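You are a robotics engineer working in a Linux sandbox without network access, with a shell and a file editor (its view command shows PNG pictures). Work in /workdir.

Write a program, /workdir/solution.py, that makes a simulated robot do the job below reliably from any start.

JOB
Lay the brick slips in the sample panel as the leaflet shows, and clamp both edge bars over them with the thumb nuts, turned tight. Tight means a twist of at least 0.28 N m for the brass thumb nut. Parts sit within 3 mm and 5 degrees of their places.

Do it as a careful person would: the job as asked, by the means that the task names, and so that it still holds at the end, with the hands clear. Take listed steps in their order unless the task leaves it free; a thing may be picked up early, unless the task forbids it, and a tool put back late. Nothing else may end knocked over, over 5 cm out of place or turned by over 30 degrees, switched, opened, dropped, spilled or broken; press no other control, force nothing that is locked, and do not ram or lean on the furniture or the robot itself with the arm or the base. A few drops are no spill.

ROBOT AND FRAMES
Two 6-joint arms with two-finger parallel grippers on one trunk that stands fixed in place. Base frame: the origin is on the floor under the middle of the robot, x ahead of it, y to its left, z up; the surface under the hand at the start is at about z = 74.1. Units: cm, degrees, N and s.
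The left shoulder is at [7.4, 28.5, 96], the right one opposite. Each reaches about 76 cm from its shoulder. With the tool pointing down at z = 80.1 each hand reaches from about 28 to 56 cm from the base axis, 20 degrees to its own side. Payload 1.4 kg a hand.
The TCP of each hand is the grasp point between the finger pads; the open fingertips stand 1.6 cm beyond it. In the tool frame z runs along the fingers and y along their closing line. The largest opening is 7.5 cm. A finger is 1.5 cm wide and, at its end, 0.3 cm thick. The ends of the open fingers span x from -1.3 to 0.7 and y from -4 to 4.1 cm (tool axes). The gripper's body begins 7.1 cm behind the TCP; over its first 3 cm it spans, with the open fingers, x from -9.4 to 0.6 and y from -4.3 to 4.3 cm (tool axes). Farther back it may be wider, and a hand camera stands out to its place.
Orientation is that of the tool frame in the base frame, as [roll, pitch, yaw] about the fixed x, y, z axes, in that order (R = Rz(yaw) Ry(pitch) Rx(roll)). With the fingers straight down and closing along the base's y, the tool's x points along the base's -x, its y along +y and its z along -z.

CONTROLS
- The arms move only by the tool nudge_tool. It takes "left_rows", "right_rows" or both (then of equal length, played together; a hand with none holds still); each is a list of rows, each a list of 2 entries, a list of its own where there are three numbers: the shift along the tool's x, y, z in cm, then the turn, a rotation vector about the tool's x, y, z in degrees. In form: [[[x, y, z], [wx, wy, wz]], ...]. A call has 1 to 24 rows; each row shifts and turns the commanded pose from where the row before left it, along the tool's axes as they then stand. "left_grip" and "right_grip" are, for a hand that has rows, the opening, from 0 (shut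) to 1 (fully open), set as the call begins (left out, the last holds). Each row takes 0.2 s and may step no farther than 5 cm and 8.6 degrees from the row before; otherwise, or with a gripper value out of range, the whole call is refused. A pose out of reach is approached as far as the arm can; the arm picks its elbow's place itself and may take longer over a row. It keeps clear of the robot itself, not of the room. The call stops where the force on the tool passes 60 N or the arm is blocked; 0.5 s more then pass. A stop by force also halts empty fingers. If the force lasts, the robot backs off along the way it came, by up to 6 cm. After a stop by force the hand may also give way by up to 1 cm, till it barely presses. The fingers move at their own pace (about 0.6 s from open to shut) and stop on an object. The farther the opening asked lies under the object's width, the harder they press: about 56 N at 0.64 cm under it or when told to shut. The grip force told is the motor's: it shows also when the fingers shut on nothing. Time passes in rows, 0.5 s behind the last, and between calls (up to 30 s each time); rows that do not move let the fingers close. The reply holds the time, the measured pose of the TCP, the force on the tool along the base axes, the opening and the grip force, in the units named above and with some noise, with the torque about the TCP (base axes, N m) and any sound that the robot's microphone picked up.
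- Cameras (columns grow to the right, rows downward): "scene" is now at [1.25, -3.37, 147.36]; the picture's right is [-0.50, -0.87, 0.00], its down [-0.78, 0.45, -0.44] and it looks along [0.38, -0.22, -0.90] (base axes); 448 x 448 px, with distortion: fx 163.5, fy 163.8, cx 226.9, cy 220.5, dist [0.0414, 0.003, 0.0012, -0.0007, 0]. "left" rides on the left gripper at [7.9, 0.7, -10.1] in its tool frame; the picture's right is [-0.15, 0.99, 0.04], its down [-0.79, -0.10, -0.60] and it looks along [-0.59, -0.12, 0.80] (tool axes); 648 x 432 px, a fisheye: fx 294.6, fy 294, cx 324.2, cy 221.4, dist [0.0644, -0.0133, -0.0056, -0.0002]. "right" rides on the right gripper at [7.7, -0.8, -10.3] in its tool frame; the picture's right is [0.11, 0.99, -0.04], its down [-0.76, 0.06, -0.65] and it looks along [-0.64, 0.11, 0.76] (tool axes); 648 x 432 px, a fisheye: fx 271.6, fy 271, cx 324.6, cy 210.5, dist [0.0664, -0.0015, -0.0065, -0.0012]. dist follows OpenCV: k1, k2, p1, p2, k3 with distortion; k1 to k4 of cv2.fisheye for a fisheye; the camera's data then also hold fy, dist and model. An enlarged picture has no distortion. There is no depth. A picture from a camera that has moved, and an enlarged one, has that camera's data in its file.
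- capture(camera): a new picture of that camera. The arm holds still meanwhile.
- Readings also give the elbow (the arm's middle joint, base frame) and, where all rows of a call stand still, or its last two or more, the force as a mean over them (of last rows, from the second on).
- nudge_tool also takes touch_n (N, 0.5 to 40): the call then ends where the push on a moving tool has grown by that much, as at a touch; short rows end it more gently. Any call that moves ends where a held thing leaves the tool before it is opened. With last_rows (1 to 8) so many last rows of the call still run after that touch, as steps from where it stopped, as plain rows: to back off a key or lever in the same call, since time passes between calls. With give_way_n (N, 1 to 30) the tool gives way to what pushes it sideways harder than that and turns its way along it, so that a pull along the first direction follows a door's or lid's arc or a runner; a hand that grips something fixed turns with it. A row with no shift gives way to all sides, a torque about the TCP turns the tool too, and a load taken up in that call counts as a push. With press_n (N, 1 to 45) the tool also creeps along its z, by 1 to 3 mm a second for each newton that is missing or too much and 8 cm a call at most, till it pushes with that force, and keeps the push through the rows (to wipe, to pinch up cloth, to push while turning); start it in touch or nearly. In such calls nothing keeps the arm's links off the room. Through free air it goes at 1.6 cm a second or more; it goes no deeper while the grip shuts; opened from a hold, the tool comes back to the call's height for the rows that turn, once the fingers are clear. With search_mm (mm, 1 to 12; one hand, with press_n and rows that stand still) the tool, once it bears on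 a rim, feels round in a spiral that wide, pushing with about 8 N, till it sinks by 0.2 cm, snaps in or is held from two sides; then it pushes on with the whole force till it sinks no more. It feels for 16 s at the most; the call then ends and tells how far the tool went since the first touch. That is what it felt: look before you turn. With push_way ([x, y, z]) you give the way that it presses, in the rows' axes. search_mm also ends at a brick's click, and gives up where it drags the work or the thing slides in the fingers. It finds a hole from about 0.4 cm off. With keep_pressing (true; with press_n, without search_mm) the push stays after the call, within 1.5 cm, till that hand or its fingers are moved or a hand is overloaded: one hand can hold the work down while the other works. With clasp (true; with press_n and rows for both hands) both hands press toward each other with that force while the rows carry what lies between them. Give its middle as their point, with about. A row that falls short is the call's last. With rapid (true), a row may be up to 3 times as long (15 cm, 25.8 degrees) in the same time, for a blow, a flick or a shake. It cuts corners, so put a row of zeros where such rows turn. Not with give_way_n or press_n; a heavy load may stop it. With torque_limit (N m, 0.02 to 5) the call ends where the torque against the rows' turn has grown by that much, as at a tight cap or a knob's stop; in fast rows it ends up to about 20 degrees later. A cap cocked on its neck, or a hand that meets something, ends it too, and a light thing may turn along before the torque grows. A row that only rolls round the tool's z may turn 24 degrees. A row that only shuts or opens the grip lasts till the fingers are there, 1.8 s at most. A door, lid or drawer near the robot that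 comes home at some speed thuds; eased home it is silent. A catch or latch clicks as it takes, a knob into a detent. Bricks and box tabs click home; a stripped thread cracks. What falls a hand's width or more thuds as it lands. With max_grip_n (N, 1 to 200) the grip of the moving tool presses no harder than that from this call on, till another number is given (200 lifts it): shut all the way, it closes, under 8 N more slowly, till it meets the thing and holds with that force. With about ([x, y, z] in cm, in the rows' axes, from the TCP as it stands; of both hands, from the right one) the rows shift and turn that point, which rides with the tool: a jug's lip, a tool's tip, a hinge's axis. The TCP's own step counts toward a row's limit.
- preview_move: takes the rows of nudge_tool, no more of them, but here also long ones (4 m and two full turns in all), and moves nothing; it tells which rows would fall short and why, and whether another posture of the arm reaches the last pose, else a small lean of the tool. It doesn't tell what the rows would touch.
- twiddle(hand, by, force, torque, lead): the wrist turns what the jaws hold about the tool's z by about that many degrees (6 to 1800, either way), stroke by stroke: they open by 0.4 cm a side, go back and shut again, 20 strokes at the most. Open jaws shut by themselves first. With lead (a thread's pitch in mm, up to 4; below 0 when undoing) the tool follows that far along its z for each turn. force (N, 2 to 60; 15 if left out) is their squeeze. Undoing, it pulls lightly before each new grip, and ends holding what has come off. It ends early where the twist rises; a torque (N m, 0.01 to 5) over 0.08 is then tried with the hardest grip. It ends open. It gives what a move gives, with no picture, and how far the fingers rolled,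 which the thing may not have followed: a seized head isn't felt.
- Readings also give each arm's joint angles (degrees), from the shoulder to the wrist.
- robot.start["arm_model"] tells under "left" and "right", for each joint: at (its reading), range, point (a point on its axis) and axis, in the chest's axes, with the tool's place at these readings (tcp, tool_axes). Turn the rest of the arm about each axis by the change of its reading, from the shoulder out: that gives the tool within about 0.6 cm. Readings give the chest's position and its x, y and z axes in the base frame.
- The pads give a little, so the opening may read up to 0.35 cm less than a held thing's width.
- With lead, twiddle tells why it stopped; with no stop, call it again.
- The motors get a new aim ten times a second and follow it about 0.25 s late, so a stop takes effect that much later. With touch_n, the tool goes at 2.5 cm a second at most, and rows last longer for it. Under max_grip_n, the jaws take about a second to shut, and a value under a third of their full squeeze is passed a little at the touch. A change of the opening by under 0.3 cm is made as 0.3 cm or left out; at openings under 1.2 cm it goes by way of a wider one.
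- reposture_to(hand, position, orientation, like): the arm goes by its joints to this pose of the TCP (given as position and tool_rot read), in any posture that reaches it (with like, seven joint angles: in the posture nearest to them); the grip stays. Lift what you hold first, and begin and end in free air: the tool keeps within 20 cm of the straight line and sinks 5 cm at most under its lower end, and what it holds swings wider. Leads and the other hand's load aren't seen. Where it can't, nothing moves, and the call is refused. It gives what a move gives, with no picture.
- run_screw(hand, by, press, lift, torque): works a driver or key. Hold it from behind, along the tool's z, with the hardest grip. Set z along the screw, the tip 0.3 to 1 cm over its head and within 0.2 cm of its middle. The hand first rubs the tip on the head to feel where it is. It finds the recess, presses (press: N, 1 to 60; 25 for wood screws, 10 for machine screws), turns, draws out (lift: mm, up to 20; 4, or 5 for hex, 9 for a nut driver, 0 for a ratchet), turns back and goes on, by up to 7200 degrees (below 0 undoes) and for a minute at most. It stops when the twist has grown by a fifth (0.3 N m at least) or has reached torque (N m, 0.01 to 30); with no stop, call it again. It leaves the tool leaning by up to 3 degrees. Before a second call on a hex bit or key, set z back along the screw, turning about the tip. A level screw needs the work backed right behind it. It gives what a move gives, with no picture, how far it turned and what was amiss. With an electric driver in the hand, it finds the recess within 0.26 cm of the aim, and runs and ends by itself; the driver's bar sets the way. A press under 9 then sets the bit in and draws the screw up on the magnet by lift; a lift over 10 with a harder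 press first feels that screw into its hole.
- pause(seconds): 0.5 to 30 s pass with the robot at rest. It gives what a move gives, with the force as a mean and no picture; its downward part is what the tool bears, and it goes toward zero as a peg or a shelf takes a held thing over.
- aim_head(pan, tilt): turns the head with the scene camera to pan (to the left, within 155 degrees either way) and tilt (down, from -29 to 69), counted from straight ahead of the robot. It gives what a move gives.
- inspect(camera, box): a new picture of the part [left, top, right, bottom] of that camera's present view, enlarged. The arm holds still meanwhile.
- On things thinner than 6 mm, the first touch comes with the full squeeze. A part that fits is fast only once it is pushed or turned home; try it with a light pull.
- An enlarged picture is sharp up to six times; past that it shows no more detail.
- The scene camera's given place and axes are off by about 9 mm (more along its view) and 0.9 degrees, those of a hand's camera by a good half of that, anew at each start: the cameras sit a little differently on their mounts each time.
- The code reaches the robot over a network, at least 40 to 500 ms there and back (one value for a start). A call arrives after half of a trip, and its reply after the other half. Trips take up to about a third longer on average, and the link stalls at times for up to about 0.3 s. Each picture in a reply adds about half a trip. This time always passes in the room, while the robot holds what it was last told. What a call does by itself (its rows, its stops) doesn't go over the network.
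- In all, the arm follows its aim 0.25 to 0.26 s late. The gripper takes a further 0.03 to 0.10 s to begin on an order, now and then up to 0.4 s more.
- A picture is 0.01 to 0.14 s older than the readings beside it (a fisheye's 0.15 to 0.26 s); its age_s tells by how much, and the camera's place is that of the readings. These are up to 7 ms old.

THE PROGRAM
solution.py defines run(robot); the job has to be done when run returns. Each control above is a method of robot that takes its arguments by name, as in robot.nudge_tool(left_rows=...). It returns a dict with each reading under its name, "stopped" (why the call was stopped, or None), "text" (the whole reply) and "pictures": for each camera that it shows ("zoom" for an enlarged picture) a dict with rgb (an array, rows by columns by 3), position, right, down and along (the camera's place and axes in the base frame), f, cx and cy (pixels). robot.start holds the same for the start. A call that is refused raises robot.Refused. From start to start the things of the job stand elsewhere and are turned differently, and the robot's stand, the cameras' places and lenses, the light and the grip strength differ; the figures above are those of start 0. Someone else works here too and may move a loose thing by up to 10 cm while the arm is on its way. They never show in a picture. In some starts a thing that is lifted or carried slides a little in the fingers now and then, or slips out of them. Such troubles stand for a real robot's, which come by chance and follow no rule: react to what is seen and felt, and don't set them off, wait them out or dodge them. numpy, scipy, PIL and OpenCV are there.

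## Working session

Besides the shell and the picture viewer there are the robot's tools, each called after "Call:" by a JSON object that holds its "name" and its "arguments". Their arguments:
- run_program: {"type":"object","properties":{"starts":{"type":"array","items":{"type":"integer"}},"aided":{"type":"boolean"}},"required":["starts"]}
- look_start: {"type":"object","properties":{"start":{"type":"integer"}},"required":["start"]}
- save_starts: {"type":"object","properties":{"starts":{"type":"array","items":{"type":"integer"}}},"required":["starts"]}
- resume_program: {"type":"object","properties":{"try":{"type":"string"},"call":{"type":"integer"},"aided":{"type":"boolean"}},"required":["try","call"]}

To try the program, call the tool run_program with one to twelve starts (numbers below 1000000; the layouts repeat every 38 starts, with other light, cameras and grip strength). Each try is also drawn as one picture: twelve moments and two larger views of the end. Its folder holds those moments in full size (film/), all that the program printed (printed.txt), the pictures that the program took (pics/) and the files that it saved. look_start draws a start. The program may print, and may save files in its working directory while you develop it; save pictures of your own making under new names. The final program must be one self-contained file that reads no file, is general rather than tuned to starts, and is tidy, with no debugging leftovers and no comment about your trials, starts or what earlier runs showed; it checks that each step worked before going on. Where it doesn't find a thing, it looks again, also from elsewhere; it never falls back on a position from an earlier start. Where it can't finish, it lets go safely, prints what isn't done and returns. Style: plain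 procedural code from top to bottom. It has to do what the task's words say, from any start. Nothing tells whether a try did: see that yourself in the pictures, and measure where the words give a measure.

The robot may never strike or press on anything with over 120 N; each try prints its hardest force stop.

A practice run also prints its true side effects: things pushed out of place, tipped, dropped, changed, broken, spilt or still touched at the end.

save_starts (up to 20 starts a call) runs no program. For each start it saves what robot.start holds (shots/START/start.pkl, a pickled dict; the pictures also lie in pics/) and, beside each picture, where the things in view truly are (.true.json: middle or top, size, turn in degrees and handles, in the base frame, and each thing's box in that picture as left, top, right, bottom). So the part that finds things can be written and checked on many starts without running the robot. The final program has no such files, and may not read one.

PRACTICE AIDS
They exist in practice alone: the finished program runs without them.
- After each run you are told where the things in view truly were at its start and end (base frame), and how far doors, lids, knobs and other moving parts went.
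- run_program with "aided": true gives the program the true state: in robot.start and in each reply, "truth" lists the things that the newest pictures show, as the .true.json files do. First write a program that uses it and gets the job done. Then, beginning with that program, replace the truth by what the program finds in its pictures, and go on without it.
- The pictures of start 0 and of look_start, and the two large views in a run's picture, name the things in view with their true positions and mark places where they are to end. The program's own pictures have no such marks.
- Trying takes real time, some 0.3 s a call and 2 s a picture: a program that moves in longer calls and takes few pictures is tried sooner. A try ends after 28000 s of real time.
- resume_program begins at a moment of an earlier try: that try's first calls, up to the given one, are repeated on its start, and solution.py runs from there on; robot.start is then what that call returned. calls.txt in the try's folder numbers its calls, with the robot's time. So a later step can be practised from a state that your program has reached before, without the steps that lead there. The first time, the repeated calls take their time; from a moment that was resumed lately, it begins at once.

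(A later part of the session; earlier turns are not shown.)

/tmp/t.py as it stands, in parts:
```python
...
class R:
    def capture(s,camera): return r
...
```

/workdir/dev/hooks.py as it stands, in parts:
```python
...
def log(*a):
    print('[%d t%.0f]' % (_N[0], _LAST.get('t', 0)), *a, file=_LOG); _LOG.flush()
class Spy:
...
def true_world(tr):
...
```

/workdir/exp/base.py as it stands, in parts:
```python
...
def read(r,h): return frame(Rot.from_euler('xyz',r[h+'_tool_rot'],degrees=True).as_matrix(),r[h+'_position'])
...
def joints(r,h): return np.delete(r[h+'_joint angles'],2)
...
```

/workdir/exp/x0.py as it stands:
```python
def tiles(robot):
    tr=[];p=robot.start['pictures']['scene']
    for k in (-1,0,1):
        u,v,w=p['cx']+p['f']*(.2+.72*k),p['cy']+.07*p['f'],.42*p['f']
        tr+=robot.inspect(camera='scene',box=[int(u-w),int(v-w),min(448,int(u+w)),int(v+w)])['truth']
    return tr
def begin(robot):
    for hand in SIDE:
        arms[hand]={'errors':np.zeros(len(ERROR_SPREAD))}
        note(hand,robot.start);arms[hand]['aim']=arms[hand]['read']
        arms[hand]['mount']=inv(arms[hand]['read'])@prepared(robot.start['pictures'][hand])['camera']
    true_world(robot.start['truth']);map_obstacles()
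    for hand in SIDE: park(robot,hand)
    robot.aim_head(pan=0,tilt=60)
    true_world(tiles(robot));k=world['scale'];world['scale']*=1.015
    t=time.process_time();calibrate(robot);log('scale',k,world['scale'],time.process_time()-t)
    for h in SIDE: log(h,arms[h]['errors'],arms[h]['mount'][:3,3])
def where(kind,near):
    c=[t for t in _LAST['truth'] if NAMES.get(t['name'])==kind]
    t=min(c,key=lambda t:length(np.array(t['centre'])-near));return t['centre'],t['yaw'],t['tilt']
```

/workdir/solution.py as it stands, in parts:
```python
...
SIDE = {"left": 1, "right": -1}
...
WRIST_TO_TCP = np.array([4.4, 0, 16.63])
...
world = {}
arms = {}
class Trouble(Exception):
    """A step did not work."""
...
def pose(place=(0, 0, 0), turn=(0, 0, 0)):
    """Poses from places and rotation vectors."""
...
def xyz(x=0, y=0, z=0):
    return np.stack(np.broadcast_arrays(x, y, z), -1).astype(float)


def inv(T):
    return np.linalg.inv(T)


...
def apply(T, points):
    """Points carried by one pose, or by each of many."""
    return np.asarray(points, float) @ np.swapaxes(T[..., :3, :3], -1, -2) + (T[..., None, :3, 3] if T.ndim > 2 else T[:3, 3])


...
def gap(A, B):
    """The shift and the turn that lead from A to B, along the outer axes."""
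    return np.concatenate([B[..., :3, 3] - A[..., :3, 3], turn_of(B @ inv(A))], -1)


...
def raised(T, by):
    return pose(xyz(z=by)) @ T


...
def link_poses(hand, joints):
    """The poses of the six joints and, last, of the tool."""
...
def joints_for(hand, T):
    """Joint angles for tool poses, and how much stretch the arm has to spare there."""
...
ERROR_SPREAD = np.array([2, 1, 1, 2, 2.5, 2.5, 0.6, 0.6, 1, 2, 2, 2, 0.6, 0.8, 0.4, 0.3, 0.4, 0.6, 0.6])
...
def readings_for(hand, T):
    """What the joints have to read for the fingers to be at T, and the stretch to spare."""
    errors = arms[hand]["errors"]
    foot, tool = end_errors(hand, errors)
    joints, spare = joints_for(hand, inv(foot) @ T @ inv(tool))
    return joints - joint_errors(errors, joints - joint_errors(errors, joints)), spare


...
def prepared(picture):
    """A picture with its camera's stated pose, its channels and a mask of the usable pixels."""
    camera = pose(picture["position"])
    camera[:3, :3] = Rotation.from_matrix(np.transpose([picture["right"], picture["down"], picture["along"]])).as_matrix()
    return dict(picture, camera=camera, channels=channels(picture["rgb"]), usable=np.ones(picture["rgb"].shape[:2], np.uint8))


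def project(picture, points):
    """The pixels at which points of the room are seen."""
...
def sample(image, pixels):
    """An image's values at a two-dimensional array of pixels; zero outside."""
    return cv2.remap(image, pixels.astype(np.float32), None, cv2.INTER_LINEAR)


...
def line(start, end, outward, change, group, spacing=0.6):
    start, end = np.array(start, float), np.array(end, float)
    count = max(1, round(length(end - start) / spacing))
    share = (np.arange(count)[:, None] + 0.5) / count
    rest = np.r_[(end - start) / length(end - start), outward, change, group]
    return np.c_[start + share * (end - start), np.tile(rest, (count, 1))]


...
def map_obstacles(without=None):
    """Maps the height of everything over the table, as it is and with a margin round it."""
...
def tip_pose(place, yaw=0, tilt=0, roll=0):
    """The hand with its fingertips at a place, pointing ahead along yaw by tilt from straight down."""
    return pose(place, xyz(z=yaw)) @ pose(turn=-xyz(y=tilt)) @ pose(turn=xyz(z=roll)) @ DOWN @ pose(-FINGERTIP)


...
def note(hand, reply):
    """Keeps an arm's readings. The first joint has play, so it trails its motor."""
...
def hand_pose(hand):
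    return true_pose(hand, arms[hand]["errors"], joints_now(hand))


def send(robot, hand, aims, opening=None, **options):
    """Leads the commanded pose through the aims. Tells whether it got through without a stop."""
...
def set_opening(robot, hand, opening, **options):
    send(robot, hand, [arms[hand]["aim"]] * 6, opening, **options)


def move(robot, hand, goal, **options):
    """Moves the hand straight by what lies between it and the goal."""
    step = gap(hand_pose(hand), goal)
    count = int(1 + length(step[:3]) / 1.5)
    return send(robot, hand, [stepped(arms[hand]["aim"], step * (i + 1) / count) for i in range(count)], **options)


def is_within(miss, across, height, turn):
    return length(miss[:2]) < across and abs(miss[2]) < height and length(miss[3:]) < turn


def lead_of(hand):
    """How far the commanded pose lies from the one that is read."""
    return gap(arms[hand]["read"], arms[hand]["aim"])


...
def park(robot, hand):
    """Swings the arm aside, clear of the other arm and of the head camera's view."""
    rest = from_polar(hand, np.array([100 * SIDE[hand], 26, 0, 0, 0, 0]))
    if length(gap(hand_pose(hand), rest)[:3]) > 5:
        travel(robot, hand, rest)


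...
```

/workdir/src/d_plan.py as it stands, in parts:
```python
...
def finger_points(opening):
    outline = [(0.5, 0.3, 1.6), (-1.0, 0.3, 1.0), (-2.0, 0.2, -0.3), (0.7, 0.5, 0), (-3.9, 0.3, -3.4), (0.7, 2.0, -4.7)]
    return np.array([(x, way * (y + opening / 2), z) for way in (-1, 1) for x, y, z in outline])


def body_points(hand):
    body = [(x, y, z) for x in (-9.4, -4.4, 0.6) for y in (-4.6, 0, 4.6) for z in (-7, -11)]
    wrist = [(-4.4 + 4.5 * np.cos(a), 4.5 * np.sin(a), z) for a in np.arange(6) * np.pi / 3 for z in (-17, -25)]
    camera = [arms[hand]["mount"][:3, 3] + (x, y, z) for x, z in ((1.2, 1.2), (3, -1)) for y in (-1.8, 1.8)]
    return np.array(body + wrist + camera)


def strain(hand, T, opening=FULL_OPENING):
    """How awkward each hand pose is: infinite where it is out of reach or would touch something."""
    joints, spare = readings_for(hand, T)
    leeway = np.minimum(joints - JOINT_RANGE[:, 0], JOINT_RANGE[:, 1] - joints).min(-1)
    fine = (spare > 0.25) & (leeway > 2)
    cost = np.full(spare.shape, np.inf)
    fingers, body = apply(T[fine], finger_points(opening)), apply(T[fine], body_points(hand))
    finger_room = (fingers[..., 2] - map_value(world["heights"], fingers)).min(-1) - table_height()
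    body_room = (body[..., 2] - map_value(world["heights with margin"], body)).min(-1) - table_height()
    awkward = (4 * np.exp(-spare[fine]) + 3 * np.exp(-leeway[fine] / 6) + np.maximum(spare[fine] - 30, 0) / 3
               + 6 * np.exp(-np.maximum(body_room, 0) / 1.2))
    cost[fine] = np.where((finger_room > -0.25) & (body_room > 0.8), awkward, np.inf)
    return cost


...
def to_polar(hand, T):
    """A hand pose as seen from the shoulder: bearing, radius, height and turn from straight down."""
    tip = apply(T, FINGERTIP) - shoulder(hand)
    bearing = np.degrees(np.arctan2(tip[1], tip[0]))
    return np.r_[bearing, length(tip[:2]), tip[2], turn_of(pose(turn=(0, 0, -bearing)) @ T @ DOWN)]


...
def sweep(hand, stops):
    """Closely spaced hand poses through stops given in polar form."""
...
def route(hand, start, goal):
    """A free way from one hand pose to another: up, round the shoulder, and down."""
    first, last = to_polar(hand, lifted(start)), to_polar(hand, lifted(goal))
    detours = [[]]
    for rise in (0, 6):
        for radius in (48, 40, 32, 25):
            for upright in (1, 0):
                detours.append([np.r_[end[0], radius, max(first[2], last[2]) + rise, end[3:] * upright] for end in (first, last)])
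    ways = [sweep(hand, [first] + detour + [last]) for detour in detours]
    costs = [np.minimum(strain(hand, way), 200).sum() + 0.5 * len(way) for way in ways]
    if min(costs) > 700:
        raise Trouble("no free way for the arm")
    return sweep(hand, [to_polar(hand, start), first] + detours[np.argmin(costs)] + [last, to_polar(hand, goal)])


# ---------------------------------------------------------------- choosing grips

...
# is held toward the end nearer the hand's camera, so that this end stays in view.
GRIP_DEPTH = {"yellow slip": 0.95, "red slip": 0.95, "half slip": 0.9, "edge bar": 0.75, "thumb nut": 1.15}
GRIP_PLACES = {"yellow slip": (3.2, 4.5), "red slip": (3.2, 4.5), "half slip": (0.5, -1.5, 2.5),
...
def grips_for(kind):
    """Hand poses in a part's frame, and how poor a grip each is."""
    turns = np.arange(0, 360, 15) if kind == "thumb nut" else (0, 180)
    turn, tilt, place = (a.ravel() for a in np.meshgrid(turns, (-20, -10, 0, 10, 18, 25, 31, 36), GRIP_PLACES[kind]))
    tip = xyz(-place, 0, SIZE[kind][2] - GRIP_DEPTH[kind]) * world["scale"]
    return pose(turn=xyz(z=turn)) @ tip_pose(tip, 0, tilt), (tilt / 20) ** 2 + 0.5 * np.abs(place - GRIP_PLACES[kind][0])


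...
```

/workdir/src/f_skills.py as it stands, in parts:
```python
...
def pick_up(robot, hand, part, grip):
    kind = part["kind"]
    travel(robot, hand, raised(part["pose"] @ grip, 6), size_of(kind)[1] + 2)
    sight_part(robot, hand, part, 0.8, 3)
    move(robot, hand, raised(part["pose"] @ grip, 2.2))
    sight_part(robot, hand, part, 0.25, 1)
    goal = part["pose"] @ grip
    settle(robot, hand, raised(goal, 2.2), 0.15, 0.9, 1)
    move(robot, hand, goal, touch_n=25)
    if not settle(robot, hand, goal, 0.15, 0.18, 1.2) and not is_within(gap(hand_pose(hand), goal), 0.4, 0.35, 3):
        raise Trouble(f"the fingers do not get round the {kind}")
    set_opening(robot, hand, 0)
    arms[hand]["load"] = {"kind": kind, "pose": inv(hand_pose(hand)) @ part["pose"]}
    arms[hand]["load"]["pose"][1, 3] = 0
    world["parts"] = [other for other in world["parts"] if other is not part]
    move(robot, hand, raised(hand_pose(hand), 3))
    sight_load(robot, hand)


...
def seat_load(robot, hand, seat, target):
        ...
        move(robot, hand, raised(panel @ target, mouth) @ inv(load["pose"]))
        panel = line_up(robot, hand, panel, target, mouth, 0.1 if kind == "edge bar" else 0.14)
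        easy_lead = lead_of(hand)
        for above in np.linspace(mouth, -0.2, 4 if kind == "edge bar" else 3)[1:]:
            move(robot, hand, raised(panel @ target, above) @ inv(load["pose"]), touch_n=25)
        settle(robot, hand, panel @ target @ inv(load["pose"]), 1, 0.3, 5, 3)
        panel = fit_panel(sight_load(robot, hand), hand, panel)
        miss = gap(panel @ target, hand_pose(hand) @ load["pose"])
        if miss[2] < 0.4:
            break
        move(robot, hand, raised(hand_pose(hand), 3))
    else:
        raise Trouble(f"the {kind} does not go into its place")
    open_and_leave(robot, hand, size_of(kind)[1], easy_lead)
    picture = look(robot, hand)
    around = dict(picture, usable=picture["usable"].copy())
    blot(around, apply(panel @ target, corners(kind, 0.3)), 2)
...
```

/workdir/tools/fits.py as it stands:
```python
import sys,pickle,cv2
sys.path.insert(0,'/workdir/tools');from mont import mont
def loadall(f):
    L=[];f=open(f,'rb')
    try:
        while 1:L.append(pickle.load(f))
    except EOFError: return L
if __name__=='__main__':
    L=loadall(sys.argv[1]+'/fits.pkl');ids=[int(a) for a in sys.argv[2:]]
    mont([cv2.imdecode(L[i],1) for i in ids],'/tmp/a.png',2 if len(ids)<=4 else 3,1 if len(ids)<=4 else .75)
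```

```bash
cd /workdir && grep -E 'PLAN|SEATED|TROUBLE|STOP|SOUND' runs/013_start3/out.txt; tail -32 runs/013_start3/out.txt
```

```text
[48 t117] PLAN yellow slip [ 28.5 -45. ] -1.5347381989158322 right 0.0 1 [10.51  0.  ]
[77 t155] SEATED right 1 20 [ 0.07  0.05 -0.01  0.01  0.01  0.04]
[77 t155] PLAN yellow slip [33.3 24.9] -1.399513638985263 left 0.0 0 [-10.51   0.  ]
[109 t203] SEATED left 0 17 [ 0.06  0.04  0.01  0.01 -0.12  0.08]
[109 t203] PLAN red slip [ 29.4 -61.2] -0.07180745759154875 right 0.0 3 [0.  6.9]
[134 t246] SEATED right 3 12 [-0.02  0.13  0.   -0.01 -0.1   0.14]
[134 t246] PLAN red slip [34.3 15.9] 0.5223211009450239 left 9.999999999999975 2 [ 0.  -6.9]
[167 t297] SEATED left 2 20 [ 0.06 -0.08 -0.    0.    0.03  0.24]
[167 t297] PLAN half slip [34.4 36.2] -2.4280827304227275 left 0.0 4 [-15.76  -6.9 ]
[196 t336] SEATED left 4 17 [ 0.06  0.13 -0.01 -0.    0.04 -0.07]
[196 t336] PLAN half slip [ 59.3 -42.6] -0.38500078084741785 right 17.999999999999986 7 [15.76  6.9 ]
[260 t414] TROUBLE in seat_load the half slip does not go into its place
[232 t387]   lined 3 [ 0.04 -0.06  0.09  0.29 -0.14 -0.34]
[233 t388]   move [-0.18 -0.07 -0.62  0.25  0.35 -0.39] lead [ 0.11  0.29 -0.43] [-0.6, -0.3, -1.3]
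[234 t390]   move [-0.64 -0.11 -0.76  0.09  1.52 -0.38] lead [-0.52  0.33 -1.2 ] [-4.6, 0.4, 4.0]
[237 t393]   settle False 3 [-0.83 -0.05 -0.55 -0.08  0.09  0.2 ]
[238 t393]    fit#130 fit_part 0.72 [ 0.06 -0.   -0.04 -0.   -0.31 -0.03]
[238 t393]    fit#131 fit_panel 0.73 [ 0.06  0.01 -0.14 -0.04 -0.03 -0.02]
[239 t395]   move [ 1.56 -0.08  2.66 -0.23 -3.71  0.11] lead [-0.02  0.08  0.25] [0.1, 0.6, -4.3]
[240 t396]   move [ 0.06  0.   -0.29 -0.2  -0.53  0.31] lead [ 0.02  0.09 -0.06] [1.3, 0.3, -3.6]
[241 t396]    fit#132 fit_part 0.78 [-0.04  0.02  0.03  0.22  0.08  0.46]
[241 t396]    fit#133 fit_panel 0.72 [ 0.01 -0.02  0.18  0.16 -0.08 -0.05]
[241 t396]   lined 1 [ 0.09  0.03 -0.15 -0.25 -0.91 -0.2 ]
[242 t397]   move [-0.23  0.12 -0.34  0.06  0.59 -0.15] lead [-0.22  0.12 -0.4 ] [2.0, -0.1, -0.5]
[243 t398]   move [-0.07  0.11 -0.6   0.1   0.87 -0.01] lead [-0.29  0.19 -1.01] [-1.2, 0.1, 0.4]
[244 t399]   settle True 1 [-0.02  0.04 -0.25 -0.17  0.33  0.16]
[245 t399]    fit#134 fit_part 0.73 [-0.01 -0.07  0.09 -0.21 -0.9  -0.49]
[245 t399]    fit#135 fit_panel 0.73 [-0.01 -0.01 -0.13  0.    0.07 -0.03]
[246 t401]   move [ 0.72 -0.04  1.7  -0.07 -1.91 -0.02] lead [0.42 0.16 0.45] [-0.3, 0.5, -4.1]
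[247 t402]   move [-0.43  0.18 -0.56 -0.03  0.86  0.42] lead [-0.04  0.27 -0.14] [3.6, -1.9, -2.7]
[248 t402]    fit#136 fit_part 0.78 [-0.03  0.03 -0.06 -0.26  1.13 -0.44]
[248 t402]    fit#137 fit_panel 0.71 [ 0.01  0.01  0.14  0.13 -0.05 -0.14]
[253 t407]   settle True 5 [-0.03 -0.04 -0.02 -0.26  0.32 -0.18]
[254 t407]    fit#138 fit_part 0.57 [ 0.02  0.01 -0.02 -0.05 -0.14  0.14]
[254 t407]    fit#139 fit_panel 0.72 [-0.07 -0.02 -0.06  0.02 -0.    0.23]
[254 t407]   lined 7 [-0.05 -0.   -0.07 -0.4   0.36 -0.09]
[255 t409]   move [ 0.09 -0.    0.04 -0.48 -0.3  -0.02] lead [-0.21  0.13 -0.71] [-3.3, 0.4, -0.1]
[256 t410]   move [-0.06  0.04 -0.55 -0.35 -0.03  0.  ] lead [-0.28  0.07 -1.26] [-1.5, 1.0, 4.2]
[258 t412]   settle True 2 [-0.06  0.08 -0.3  -0.05 -0.07  0.11]
[259 t412]    fit#140 fit_part 0.77 [-0.01 -0.06  0.08 -0.19 -0.91 -0.23]
[259 t412]    fit#141 fit_panel 0.73 [ 0.07  0.03 -0.09 -0.11 -0.08 -0.15]
[260 t414]   move [ 0.64 -0.01  2.32  0.11 -1.46 -0.02] lead [0.25 0.18 0.44] [0.2, -0.4, -4.7]
[260 t414] TROUBLE in seat_load the half slip does not go into its place
[260 t414] END the half slip does not go into its place
```

```bash
cd /workdir && awk '/PLAN half slip . 59.3/,/lined/' runs/013_start3/out.txt | cut -c1-130; python3 tools/fits.py runs/013_start3 118 119 138 141
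```

```text
[196 t336] PLAN half slip [ 59.3 -42.6] -0.38500078084741785 right 17.999999999999986 7 [15.76  6.9 ]
[201 t356]   settle True 1 [ 0.06  0.14  0.35  0.21 -0.27  0.27]
[202 t356]    fit#115 fit_part 0.86 [-0.   -0.05  0.02  0.01  0.02 -0.31]
[203 t358]   move [ 0.02  0.02 -0.02 -0.01  0.14 -0.18] lead [-0.29  0.5  -1.38] [-2.4, 1.4, 1.5]
[204 t358]    fit#116 fit_part 0.86 [-0.02 -0.    0.02 -0.03 -0.07  0.06]
[205 t360]   move [-0.24  0.04 -0.44 -0.05  0.46 -0.16] lead [-0.54  0.46 -1.82] [-1.4, -0.2, 2.1]
[206 t361]   settle True 1 [-0.04 -0.01  0.16 -0.21 -0.04 -0.04]
[208 t364]   move [ 1.   -0.28  2.52 -0.6  -2.52  0.09] lead [0.44 0.2  0.91] [5.2, -1.0, -3.6]
[209 t364]    fit#117 fit_part 0.86 [-0.    0.01 -0.02 -0.11  0.01 -0.26]
[209 t364] PICKED right half slip 11 vs plan [-0.04  0.01  0.16 -0.23 -0.12 -0.35] open 5.81 5.871753428051103
[211 t370]   settle True 1 [ 0.04  0.08  0.1  -0.09 -0.03  0.05]
[212 t370]    fit#118 fit_part 0.79 [ 0.   -0.    0.02 -0.16 -0.21 -0.22]
[212 t370]    fit#119 fit_panel 0.73 [-0.05  0.07  0.11  0.05 -0.2   0.03]
[213 t371]   move [-0.25 -0.22 -0.07 -0.35  0.28 -0.24] lead [-0.45  0.47 -0.92] [-2.2, -0.6, 0.5]
[214 t371]    fit#120 fit_part 0.81 [-0.06  0.01  0.06 -0.08  0.23  0.04]
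[214 t371]    fit#121 fit_panel 0.74 [ 0.02  0.01  0.04  0.08 -0.11 -0.06]
[220 t378]   settle True 6 [ 0.   -0.01  0.32 -0.05  0.06  0.07]
[221 t378]    fit#122 fit_part 0.80 [-0.01 -0.    0.01 -0.1   0.    0.01]
[221 t378]    fit#123 fit_panel 0.72 [ 0.   -0.   -0.03 -0.05  0.09  0.07]
[221 t378]   lined 8 [-0.01 -0.    0.29  0.06  0.2   0.12]
```

View /tmp/a.png

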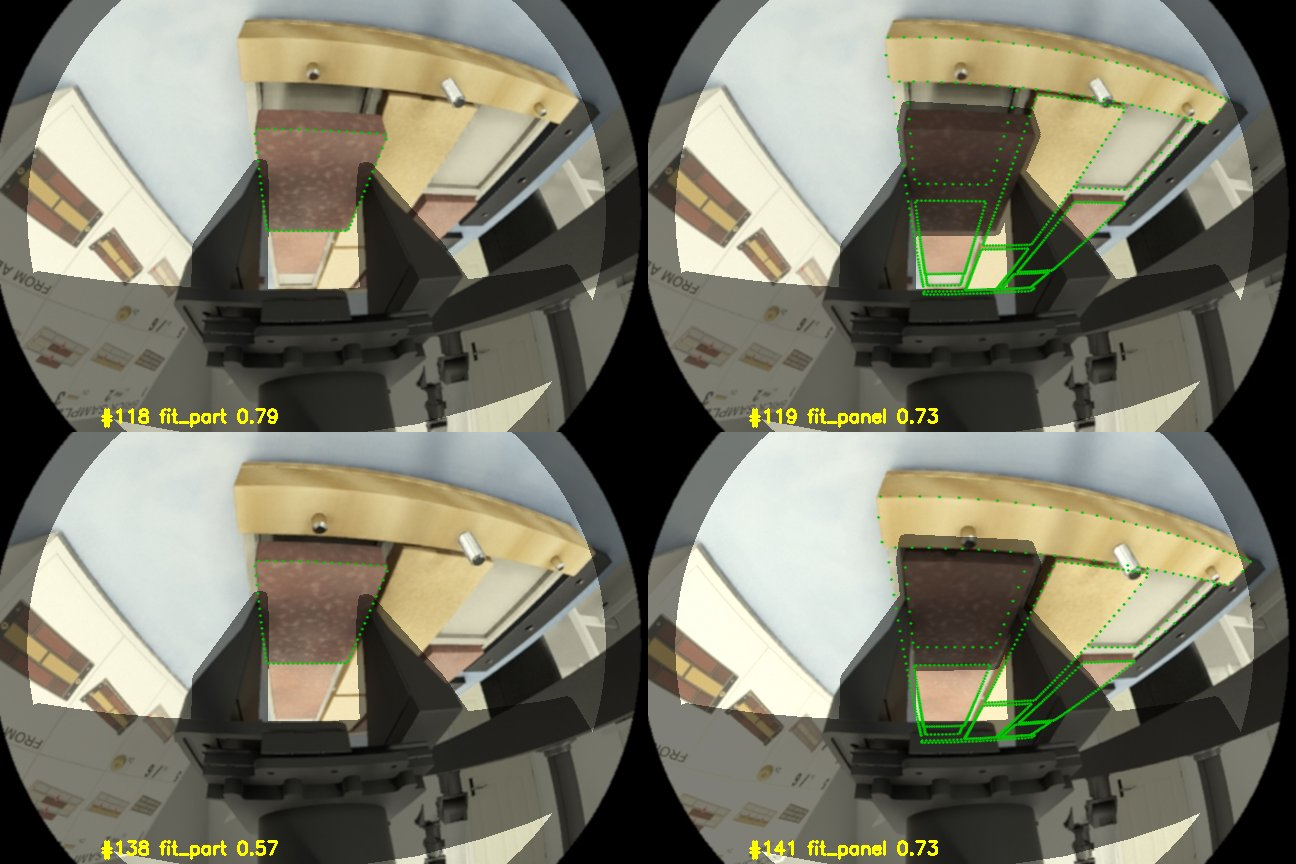

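```bash
cd /workdir && cat > exp/x3.py <<'EOF'
def run(robot):
    robot=Spy(robot)
    for hand in SIDE:
        arms[hand]={'errors':np.zeros(len(ERROR_SPREAD))}
        note(hand,robot.start);arms[hand]['aim']=arms[hand]['read']
        arms[hand]['mount']=inv(arms[hand]['read'])@prepared(robot.start['pictures'][hand])['camera']
    true_world(robot.start['truth']);map_obstacles()
    park(robot,'left');robot.aim_head(pan=0,tilt=60);h='right'
    arms[h]['errors']=np.array([-0.63,-0.11,0.16,1.24,-1.63,-2.99,0.13,0.34,1.03,0.64,0.19,-0.42,-0.34,-0.61,-0.01,0.01,-0.06,-0.34,0.3])
    out=[]
    for i,(roll,op) in enumerate(((0,7.5),(0,0),(-90,7.5),(90,7.5))):
        T=tip_pose([36,10,112],60,80,roll);R=link_poses(h,readings_for(h,T)[0])[-1];log(readings_for(h,T))
        note(h,robot.reposture_to(hand=h,position=R[:3,3].tolist(),orientation=Rotation.from_matrix(R[:3,:3]).as_euler('xyz',degrees=True).tolist()));arms[h]['aim']=R
        set_opening(robot,h,op)
        p=prepared(robot.inspect(camera='scene',box=[150,110,350,310])['pictures']['zoom'])
        A,B=np.meshgrid(np.arange(-16,16,.05),np.arange(-28,4,.05))
        P=xyz(-4.4,A,B) if roll==0 else xyz(A,0,B)
        im=sample(p['rgb'],project(p,apply(hand_pose(h),P)))[...,::-1].copy()
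        im=(255*(im/255.)**.6).astype(np.uint8)
        for a in range(-15,16,5): cv2.line(im,((a+16)*20,0),((a+16)*20,640),(0,0,255) if a==0 else (0,200,200))
        for b in range(-25,4,5): cv2.line(im,(0,(b+28)*20),(640,(b+28)*20),(0,0,255) if b==0 else (0,200,200))
        out.append(im)
    cv2.imwrite('shape.png',np.vstack([np.hstack(out[:2]),np.hstack(out[2:])]))
EOF
cat src/[a-f]_*.py dev/hooks.py exp/x0.py exp/x3.py > solution.py
```

```text
(no output)
```

Call:
{"name": "run_program", "arguments": {"starts": [3], "aided": true}}

```text
start 3: the program ran to its end; ended at 27 s after 15 calls; force stops 0; side effects: none; picture: runs/014_start3/film.png
truly, at the start (base frame, cm): sample panel middle [38.4, -14.8, 75.8], turned -95.0 degrees; yellow brick slip middle [33.3, 24.9, 74.4], turned -7.0 degrees; yellow brick slip middle [28.5, -45.0, 74.4], turned 8.0 degrees; red brick slip middle [34.3, 15.9, 74.4], turned -12.0 degrees; red brick slip middle [29.4, -61.2, 74.4], turned 142.0 degrees; brown half slip middle [57.2, 7.5, 74.4], turned -113.0 degrees; brown half slip middle [34.4, 36.2, 74.4], turned -109.0 degrees; brown half slip middle [59.3, -42.6, 74.4], turned 7.0 degrees; brown half slip middle [52.2, -57.6, 74.4], turned -150.0 degrees; edge bar middle [24.8, -1.5, 74.1], turned -5.0 degrees; edge bar middle [21.9, -25.5, 74.1], turned -5.0 degrees; brass thumb nut middle [52.1, 17.8, 74.4], turned -47.0 degrees; brass thumb nut middle [36.4, -50.8, 74.4], turned 133.0 degrees; leaflet middle [68.6, -17.3, 86.3], turned -95.0 degrees; fence nut middle [46.3, 46.8, 74.3], turned -141.0 degrees
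truly, at the end (base frame, cm): sample panel middle [38.4, -14.8, 75.8], turned -95.0 degrees; yellow brick slip middle [33.3, 24.9, 74.4], turned -7.0 degrees; yellow brick slip middle [28.5, -45.0, 74.4], turned 8.0 degrees; red brick slip middle [34.3, 15.9, 74.4], turned -12.0 degrees; red brick slip middle [29.4, -61.2, 74.4], turned 142.0 degrees; brown half slip middle [57.2, 7.5, 74.4], turned -113.0 degrees; brown half slip middle [34.4, 36.2, 74.4], turned -109.0 degrees; brown half slip middle [59.3, -42.6, 74.4], turned 7.0 degrees; brown half slip middle [52.2, -57.6, 74.4], turned -150.0 degrees; edge bar middle [24.8, -1.5, 74.1], turned -5.0 degrees; edge bar middle [21.9, -25.5, 74.1], turned -5.0 degrees; brass thumb nut middle [52.1, 17.8, 74.4], turned -47.0 degrees; brass thumb nut middle [36.4, -50.8, 74.4], turned 133.0 degrees; cross screwdriver middle [38.7, 62.4, 75.1], turned 82.0 degrees
```

View /workdir/runs/014_start3/shape.png

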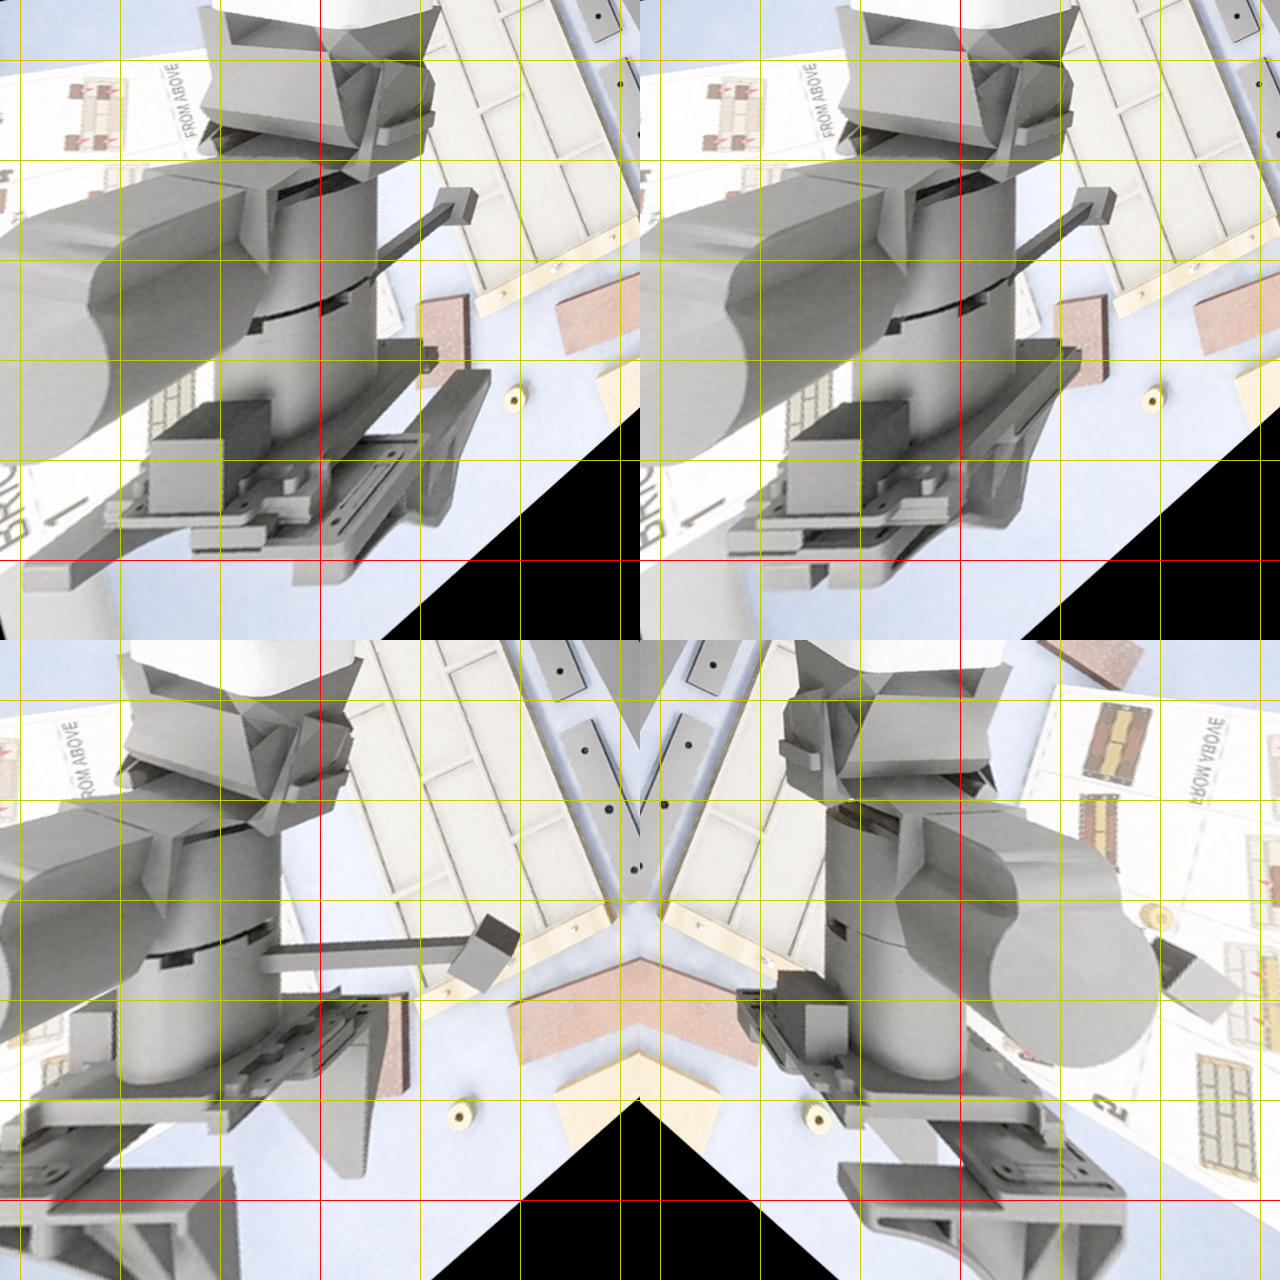

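```bash
cd /workdir && python3 - <<'EOF'
s=open('src/d_plan.py').read()
a=s.index('def body_points(');b=s.index('def strain(')
s=s[:a]+'''def body_points(hand, T, joints, opening):
    """The outermost points of the gripper, its camera and the wrist's motors, for each hand pose."""
    gripper = [(x, way * y, z) for x in (-9.4, -4.4, 0.6) for way in (-1, 1) for y, z in ((opening / 2 + 2, -4.7), (4.4, -7.3))]
    camera = [arms[hand]["mount"][:3, 3] + (x, y, z) for x, z in ((0.9, 0.7), (2.4, -1.2)) for y in (-1.2, 1.2)]
    motors = [(-11, y, z) for y, z in ((0, 3), (0, -3), (3, 0), (-3, 0))] + [(x, y, z) for x, z in ((-5, 0), (-4, -8), (4, -8), (4, 2)) for y in (-4, 4)]
    wrist = pose(apply(T, [-WRIST_TO_TCP])[:, 0], xyz(z=-SIDE[hand] * joints[:, 0])) @ pose(turn=xyz(y=joints[:, 1:4].sum(1)))
    return np.concatenate([apply(T, gripper + camera), apply(wrist, motors)], 1)


'''+s[b:]
s=s.replace("apply(T[fine], body_points(hand))","body_points(hand, T[fine], joints[fine], opening)")
s=s.replace("outline = [(0.5, 0.3, 1.6), (-1.0, 0.3, 1.0),","outline = [(0.6, 0.3, 1.6), (-0.8, 0.3, 1.5),")
a=s.index('    ways = [sweep(');b=s.index('# ---------------------------------------------------------------- choosing')
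s=s[:a]+'''    costs = []
    for detour in detours:
        strains = strain(hand, sweep(hand, [first] + detour + [last]))
        tight_start = np.isfinite(strains).argmax()
        costs.append(100 * tight_start + (strains[tight_start:] + 1).sum())
    if min(costs) > 1000:
        raise Trouble("there is no free way for the arm")
    return sweep(hand, [to_polar(hand, start), first] + detours[np.argmin(costs)] + [last, to_polar(hand, goal)])


'''+s[b:]
s=s.replace('''{"yellow slip": 0.95, "red slip": 0.95, "half slip": 0.9,''','''{"yellow slip": 0.9, "red slip": 0.9, "half slip": 0.85,''')
s=s.replace('''GRIP_DEPTH[kind]) * world["scale"]''','''GRIP_DEPTH[kind]) * world["scale"] + xyz(z=0.5 * np.abs(np.sin(np.radians(tilt))))''')
open('src/d_plan.py','w').write(s)
s=open('src/f_skills.py').read()
s=s.replace("if miss[2] < 0.4:","if is_within(miss, 0.4, 0.35, 5) or is_within(miss, 0.22, 0.6, 2):")
s=s.replace("""    move(robot, hand, raised(hand_pose(hand), 3))
    sight_load""","""    move(robot, hand, raised(hand_pose(hand), 4))
    sight_load""")
open('src/f_skills.py','w').write(s)
EOF
cat src/[a-f]_*.py dev/hooks.py exp/x0.py exp/x2.py > solution.py
```

```text
(no output)
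```

Call:
{"name": "run_program", "arguments": {"starts": [3], "aided": true}}

```text
start 3: the program ran to its end; ended at 384 s after 233 calls; force stops 0; side effects: the hand isn't clear of bp half2; picture: runs/015_start3/film.png
truly, at the start (base frame, cm): sample panel middle [38.4, -14.8, 75.8], turned -95.0 degrees; yellow brick slip middle [33.3, 24.9, 74.4], turned -7.0 degrees; yellow brick slip middle [28.5, -45.0, 74.4], turned 8.0 degrees; red brick slip middle [34.3, 15.9, 74.4], turned -12.0 degrees; red brick slip middle [29.4, -61.2, 74.4], turned 142.0 degrees; brown half slip middle [57.2, 7.5, 74.4], turned -113.0 degrees; brown half slip middle [34.4, 36.2, 74.4], turned -109.0 degrees; brown half slip middle [59.3, -42.6, 74.4], turned 7.0 degrees; brown half slip middle [52.2, -57.6, 74.4], turned -150.0 degrees; edge bar middle [24.8, -1.5, 74.1], turned -5.0 degrees; edge bar middle [21.9, -25.5, 74.1], turned -5.0 degrees; brass thumb nut middle [52.1, 17.8, 74.4], turned -47.0 degrees; brass thumb nut middle [36.4, -50.8, 74.4], turned 133.0 degrees; leaflet middle [68.6, -17.3, 86.3], turned -95.0 degrees; fence nut middle [46.3, 46.8, 74.3], turned -141.0 degrees
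truly, at the end (base frame, cm): sample panel middle [38.4, -14.8, 75.8], turned -95.0 degrees; yellow brick slip middle [39.3, -4.4, 75.6], turned -95.0 degrees; yellow brick slip middle [37.6, -25.3, 75.6], turned 85.0 degrees; red brick slip middle [31.4, -14.3, 75.6], turned -95.0 degrees; red brick slip middle [45.3, -15.5, 75.6], turned -95.0 degrees; brown half slip middle [57.2, 7.5, 74.4], turned -113.0 degrees; brown half slip middle [32.8, 1.4, 75.6], turned 85.0 degrees; brown half slip middle [59.3, -42.6, 74.4], turned 7.0 degrees; brown half slip middle [52.2, -57.6, 74.4], turned -150.0 degrees; edge bar middle [24.8, -1.5, 74.1], turned -5.0 degrees; edge bar middle [21.9, -25.5, 74.1], turned -5.0 degrees; brass thumb nut middle [52.1, 17.8, 74.4], turned -47.0 degrees; brass thumb nut middle [36.4, -50.8, 74.4], turned 133.0 degrees; leaflet middle [69.5, -17.0, 86.3], turned -92.0 degrees; cross screwdriver middle [38.7, 62.4, 75.1], turned 82.0 degrees
```

```bash
cd /workdir && grep -E 'PLAN|SEATED|TROUBLE|STOP|SOUND' runs/015_start3/out.txt | tail -n +9; tail -32 runs/015_start3/out.txt
```

```text
[182 t308] PLAN half slip [34.4 36.2] -2.389694419369369 left 0.0 4 [-15.77  -6.91]
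[211 t348] SEATED left 4 18 [ 0.08  0.1   0.01 -0.   -0.02 -0.15]
[211 t348] PLAN half slip [ 59.3 -42.6] -0.32542969569175506 right 17.999999999999986 7 [15.77  6.91]
[233 t384] TROUBLE in pick_up the fingers do not get round the half slip
[190 t322]   settle True 1 [ 0.06 -0.02  0.13  0.05 -0.28  0.11]
[192 t326]   move [ 0.83  0.17  0.68  0.17 -1.24  0.11] lead [0.2  0.61 0.43] [-0.6, 0.2, -6.3]
[193 t326]    fit#108 fit_part 0.86 [-0.03  0.03  0.07  0.03  0.03  0.11]
[193 t326] PICKED left half slip 11 vs plan [-0.07  0.03  0.27  0.27  0.18  0.41] open 5.82 5.876358114404237
[196 t333]    fit#109 fit_part 0.87 [ 0.03  0.01  0.06  0.   -0.06  0.01]
[196 t333]    fit#110 fit_panel 0.64 [-0.07  0.11  0.07 -0.19  0.28 -0.1 ]
[198 t335]   settle True 2 [-0.02 -0.02 -0.28 -0.04  0.08 -0.07]
[199 t337]   move [-0.34  0.32 -0.3   0.4   0.44 -0.09] lead [-0.52  0.24 -0.59] [1.5, -2.1, -0.3]
[200 t337]    fit#111 fit_part 0.86 [ 0.03 -0.02  0.07  0.11 -0.35 -0.09]
[200 t337]    fit#112 fit_panel 0.67 [0.08 0.01 0.03 0.08 0.05 0.01]
[204 t341]   settle True 4 [ 0.04  0.05  0.2   0.14 -0.13  0.18]
[205 t341]    fit#113 fit_part 0.81 [-0.01  0.03 -0.02  0.02  0.2   0.02]
[205 t341]    fit#114 fit_panel 0.65 [-0.01 -0.02  0.04 -0.13  0.05 -0.03]
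[205 t341]   lined 6 [ 0.06  0.08  0.26  0.39 -0.04  0.14]
[206 t342]   move [-0.08  0.26 -0.41  0.83  0.32  0.12] lead [-0.33  0.08 -0.46] [-3.3, 4.7, -0.8]
[207 t344]   move [-0.05  0.08 -0.33  0.11  0.1   0.04] lead [-0.37  0.15 -0.79] [-2.6, 3.5, 2.1]
[208 t344]    fit#115 fit_part 0.85 [-0.   -0.    0.02 -0.15  0.44  0.06]
[208 t344]    fit#116 fit_panel 0.66 [-0.02  0.03 -0.07  0.14  0.06 -0.01]
[210 t348]   move [ 0.16 -0.08  0.32 -0.01 -0.01  0.1 ] lead [-0.25 -0.21  0.09] [0.7, 0.2, -2.7]
[211 t348]    fit#117 fit_panel 0.73 [ 0.02 -0.07  0.01  0.06 -0.13 -0.17]
[211 t348]    fit#118 fit_part 0.61 [-0.08 -0.1   0.01  0.    0.02 -0.15]
[211 t348] SEATED left 4 18 [ 0.08  0.1   0.01 -0.   -0.02 -0.15]
[211 t348] PLAN half slip [ 59.3 -42.6] -0.32542969569175506 right 17.999999999999986 7 [15.77  6.91]
[216 t368]   settle True 1 [-0.    0.18 -0.04  0.31  0.08  0.13]
[217 t368]    fit#119 fit_part 0.86 [-0.06 -0.08 -0.01  0.03  0.02 -0.45]
[218 t370]   move [-0.29  0.04 -0.39 -0.14  0.07 -0.52] lead [-0.51  0.52 -1.71] [-2.9, -0.2, 2.5]
[219 t370]    fit#120 fit_part 0.86 [ 0.02 -0.02  0.01  0.03 -0.03  0.1 ]
[224 t375]   settle True 5 [-0.03  0.09  0.84  0.28  0.05  0.25]
[225 t376]   move [-0.7   0.21 -1.13  0.47  1.46  0.05] lead [-0.73  0.52 -1.92] [-1.4, 0.4, 2.0]
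[233 t384]   settle False 8 [ 0.08 -0.02  0.56  0.1  -0.05  0.06]
[233 t384] TROUBLE in pick_up the fingers do not get round the half slip
[233 t384] END the fingers do not get round the half slip
```

```bash
cd /workdir && sed -n '205,234p' runs/015_start3/calls.txt | cut -c1-220; cat > exp/x4.py <<'EOF'
def run(robot):
    robot=Spy(robot);h='right'
    arms[h]={'errors':np.zeros(len(ERROR_SPREAD))};note(h,robot.start);arms[h]['aim']=arms[h]['read'];T0=arms[h]['read']
    log([t for t in robot.capture(camera='scene')['truth'] if t['name']=='leaflet'],joints_for(h,T0))
    for dz in [0,.6,.6,.6,.6,.6,.6,.6,0,0,-.3,-.3,-.3,-.3,-.3,-.3,-.3,-.3,-.3,-.3,-.3,-.3,-.3,0,0]:
        send(robot,h,[raised(arms[h]['aim'],dz)]);log(dz,gap(T0,arms[h]['read']),lead_of(h)[:3],_LAST['rep'][h+'_joint angles'][1:5],_LAST['rep'][h+'_force'])
EOF
cat src/[a-f]_*.py dev/hooks.py exp/x0.py exp/x4.py > solution.py
```

```text
205 341.1 s capture
206 342.3 s nudge_tool
207 343.6 s nudge_tool
208 343.9 s capture
209 345.8 s nudge_tool
210 347.6 s nudge_tool
211 347.9 s capture
212 354.2 s nudge_tool
213 359.4 s nudge_tool
214 364.9 s nudge_tool
215 367.0 s nudge_tool
216 367.9 s nudge_tool
217 368.2 s capture
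218 369.7 s nudge_tool
219 370.0 s capture
220 371.1 s nudge_tool
221 372.0 s nudge_tool
222 373.0 s nudge_tool
223 373.9 s nudge_tool
224 374.9 s nudge_tool
225 376.2 s nudge_tool
226 377.2 s nudge_tool
227 378.1 s nudge_tool
228 379.1 s nudge_tool
229 380.1 s nudge_tool
230 381.1 s nudge_tool
231 382.0 s nudge_tool
232 383.0 s nudge_tool
233 383.9 s nudge_tool
```

Call:
{"name": "resume_program", "arguments": {"try": "015_start3", "call": 219, "aided": true}}

```text
start 3: the program ran to its end; ended at 394 s after 26 calls; force stops 0; side effects: none; picture: runs/016_start3/film.png
truly, at the start (base frame, cm): sample panel middle [38.4, -14.8, 75.8], turned -95.0 degrees; yellow brick slip middle [33.3, 24.9, 74.4], turned -7.0 degrees; yellow brick slip middle [28.5, -45.0, 74.4], turned 8.0 degrees; red brick slip middle [34.3, 15.9, 74.4], turned -12.0 degrees; red brick slip middle [29.4, -61.2, 74.4], turned 142.0 degrees; brown half slip middle [57.2, 7.5, 74.4], turned -113.0 degrees; brown half slip middle [34.4, 36.2, 74.4], turned -109.0 degrees; brown half slip middle [59.3, -42.6, 74.4], turned 7.0 degrees; brown half slip middle [52.2, -57.6, 74.4], turned -150.0 degrees; edge bar middle [24.8, -1.5, 74.1], turned -5.0 degrees; edge bar middle [21.9, -25.5, 74.1], turned -5.0 degrees; brass thumb nut middle [52.1, 17.8, 74.4], turned -47.0 degrees; brass thumb nut middle [36.4, -50.8, 74.4], turned 133.0 degrees; leaflet middle [68.6, -17.3, 86.3], turned -95.0 degrees; fence nut middle [46.3, 46.8, 74.3], turned -141.0 degrees
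truly, at the end (base frame, cm): sample panel middle [38.4, -14.8, 75.8], turned -95.0 degrees; yellow brick slip middle [39.3, -4.4, 75.6], turned -95.0 degrees; yellow brick slip middle [37.6, -25.3, 75.6], turned 85.0 degrees; red brick slip middle [31.4, -14.3, 75.6], turned -95.0 degrees; red brick slip middle [45.3, -15.5, 75.6], turned -95.0 degrees; brown half slip middle [57.2, 7.5, 74.4], turned -113.0 degrees; brown half slip middle [32.8, 1.4, 75.6], turned 85.0 degrees; brown half slip middle [59.3, -42.6, 74.4], turned 7.0 degrees; brown half slip middle [52.2, -57.6, 74.4], turned -150.0 degrees; edge bar middle [24.8, -1.5, 74.1], turned -5.0 degrees; edge bar middle [21.9, -25.5, 74.1], turned -5.0 degrees; brass thumb nut middle [52.1, 17.8, 74.4], turned -47.0 degrees; brass thumb nut middle [36.4, -50.8, 74.4], turned 133.0 degrees; leaflet middle [68.8, -17.2, 86.3], turned -94.0 degrees; cross screwdriver middle [38.7, 62.4, 75.1], turned 82.0 degrees
```

```bash
cd /workdir && cat runs/016*/out.txt
```

```text
[1 t0] [{'name': 'leaflet', 'centre': [68.8, -17.2, 86.3], 'size': [40.3, 18.5, 25.5], 'yaw': -94.0, 'tilt': 0, 'foot_top_z': [73.6, 99.1]}] (array([-13.62,  63.82,  51.04,  46.63,  85.08, -17.25]), np.float64(2.706356803730678))
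[2 t371] 0 [ 0.  0.  0.  0. -0. -0.] [0. 0. 0.] [63.8, 0.0, 51.0, 46.7] [-1.6, 0.5, 1.0]
[3 t372] 0.6 [-0.19  0.01  0.02  0.06  0.41 -0.07] [ 0.19 -0.01  0.58] [63.8, 0.0, 51.1, 47.1] [-5.1, 2.4, 0.6]
[4 t373] 0.6 [-0.41  0.07  0.15  0.21  0.92 -0.  ] [ 0.41 -0.07  1.05] [63.7, 0.0, 50.8, 48.0] [-5.4, 0.8, -1.3]
[5 t374] 0.6 [-0.48  0.07  0.42  0.28  1.23 -0.07] [ 0.48 -0.07  1.38] [63.7, 0.0, 50.2, 49.0] [-7.1, 1.8, -1.0]
[6 t375] 0.6 [-0.51  0.13  0.82  0.36  1.43 -0.04] [ 0.51 -0.13  1.58] [63.6, 0.0, 49.4, 50.0] [-1.6, -0.2, -1.4]
[7 t376] 0.6 [-0.51  0.13  1.38  0.35  1.63 -0.04] [ 0.51 -0.13  1.62] [63.5, 0.0, 48.2, 51.4] [-7.0, 2.2, -1.6]
[8 t377] 0.6 [-0.49  0.05  1.89  0.35  1.63 -0.04] [ 0.49 -0.05  1.71] [63.4, 0.0, 47.2, 52.5] [5.4, -1.9, -1.7]
[9 t378] 0.6 [-0.5   0.08  2.39  0.43  1.74 -0.01] [ 0.5  -0.08  1.81] [63.4, 0.0, 46.2, 53.7] [-1.2, 0.2, -1.2]
[10 t379] 0 [-0.51  0.08  2.38  0.43  1.74 -0.01] [ 0.51 -0.08  1.82] [63.4, 0.0, 46.2, 53.7] [-0.3, -0.6, -1.5]
[11 t380] 0 [-0.51  0.08  2.38  0.43  1.74 -0.01] [ 0.51 -0.08  1.82] [63.4, 0.0, 46.2, 53.7] [-0.5, 0.5, -1.8]
[12 t381] -0.3 [-0.49  0.1   2.37  0.43  1.74 -0.01] [ 0.49 -0.1   1.53] [63.4, 0.0, 46.2, 53.7] [2.6, -1.1, 0.2]
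[13 t382] -0.3 [-0.35  0.06  2.35  0.36  1.43 -0.04] [ 0.35 -0.06  1.25] [63.4, 0.0, 46.1, 53.4] [4.7, -1.2, -0.5]
[14 t383] -0.3 [-0.36  0.07  2.05  0.36  1.43 -0.04] [ 0.36 -0.07  1.25] [63.5, 0.0, 46.8, 52.6] [9.6, -2.0, 0.6]
[15 t384] -0.3 [-0.29  0.04  2.02  0.28  1.23 -0.07] [ 0.29 -0.04  0.98] [63.5, 0.0, 46.9, 52.4] [3.2, -0.7, -0.2]
[16 t385] -0.3 [-0.21 -0.01  1.91  0.2   1.02 -0.1 ] [0.21 0.01 0.79] [63.5, 0.0, 47.1, 51.9] [4.0, -1.6, -0.1]
[17 t386] -0.3 [-0.21  0.01  1.65  0.2   1.02 -0.  ] [ 0.21 -0.01  0.75] [63.6, 0.0, 47.6, 51.3] [0.2, -0.1, 0.4]
[18 t387] -0.3 [-0.16  0.    1.47  0.22  0.82 -0.  ] [0.16 0.   0.63] [63.6, 0.0, 48.0, 50.7] [2.1, -0.8, 1.2]
[19 t388] -0.3 [-0.29  0.    1.06  0.2   1.02 -0.1 ] [0.29 0.   0.74] [63.6, 0.0, 48.8, 50.1] [0.9, -0.3, 0.7]
[20 t388] -0.3 [-0.22  0.02  0.86  0.22  0.82 -0.  ] [ 0.22 -0.02  0.64] [63.7, 0.0, 49.2, 49.4] [2.6, -0.8, 1.4]
[21 t390] -0.3 [-0.32  0.03  0.47  0.21  0.92 -0.  ] [ 0.32 -0.03  0.73] [63.7, 0.0, 50.0, 48.7] [-0.5, 0.1, 0.8]
[22 t390] -0.3 [-0.24 -0.04  0.42  0.13  0.71 -0.14] [0.24 0.04 0.48] [63.7, 0.0, 50.1, 48.4] [0.0, 0.6, 1.5]
[23 t391] -0.3 [-0.21 -0.07  0.24  0.15  0.51 -0.14] [0.21 0.07 0.36] [63.8, 0.0, 50.5, 47.7] [1.1, 0.5, 1.0]
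[24 t392] -0.3 [-0.1  -0.07  0.24  0.07  0.31 -0.07] [0.1  0.07 0.06] [63.8, 0.0, 50.5, 47.5] [-0.9, 0.4, 2.0]
[25 t393] 0 [-0.1  -0.07  0.24  0.07  0.31 -0.07] [0.1  0.07 0.06] [63.8, 0.0, 50.5, 47.5] [0.0, 0.4, 1.7]
[26 t394] 0 [-0.1  -0.07  0.24  0.07  0.31 -0.07] [0.1  0.07 0.06] [63.8, 0.0, 50.5, 47.5] [-0.6, 0.5, 2.3]
```

```bash
cd /workdir && python3 -c "
import cv2
im=cv2.imread('runs/015_start3/film.png');cv2.imwrite('/tmp/a.png',cv2.hconcat([cv2.resize(im[680:880,250:470],None,fx=3,fy=3,interpolation=2),cv2.resize(im[600:,660:1260],None,fx=1.5,fy=1.5)]))"
```

```text
(no output)
```

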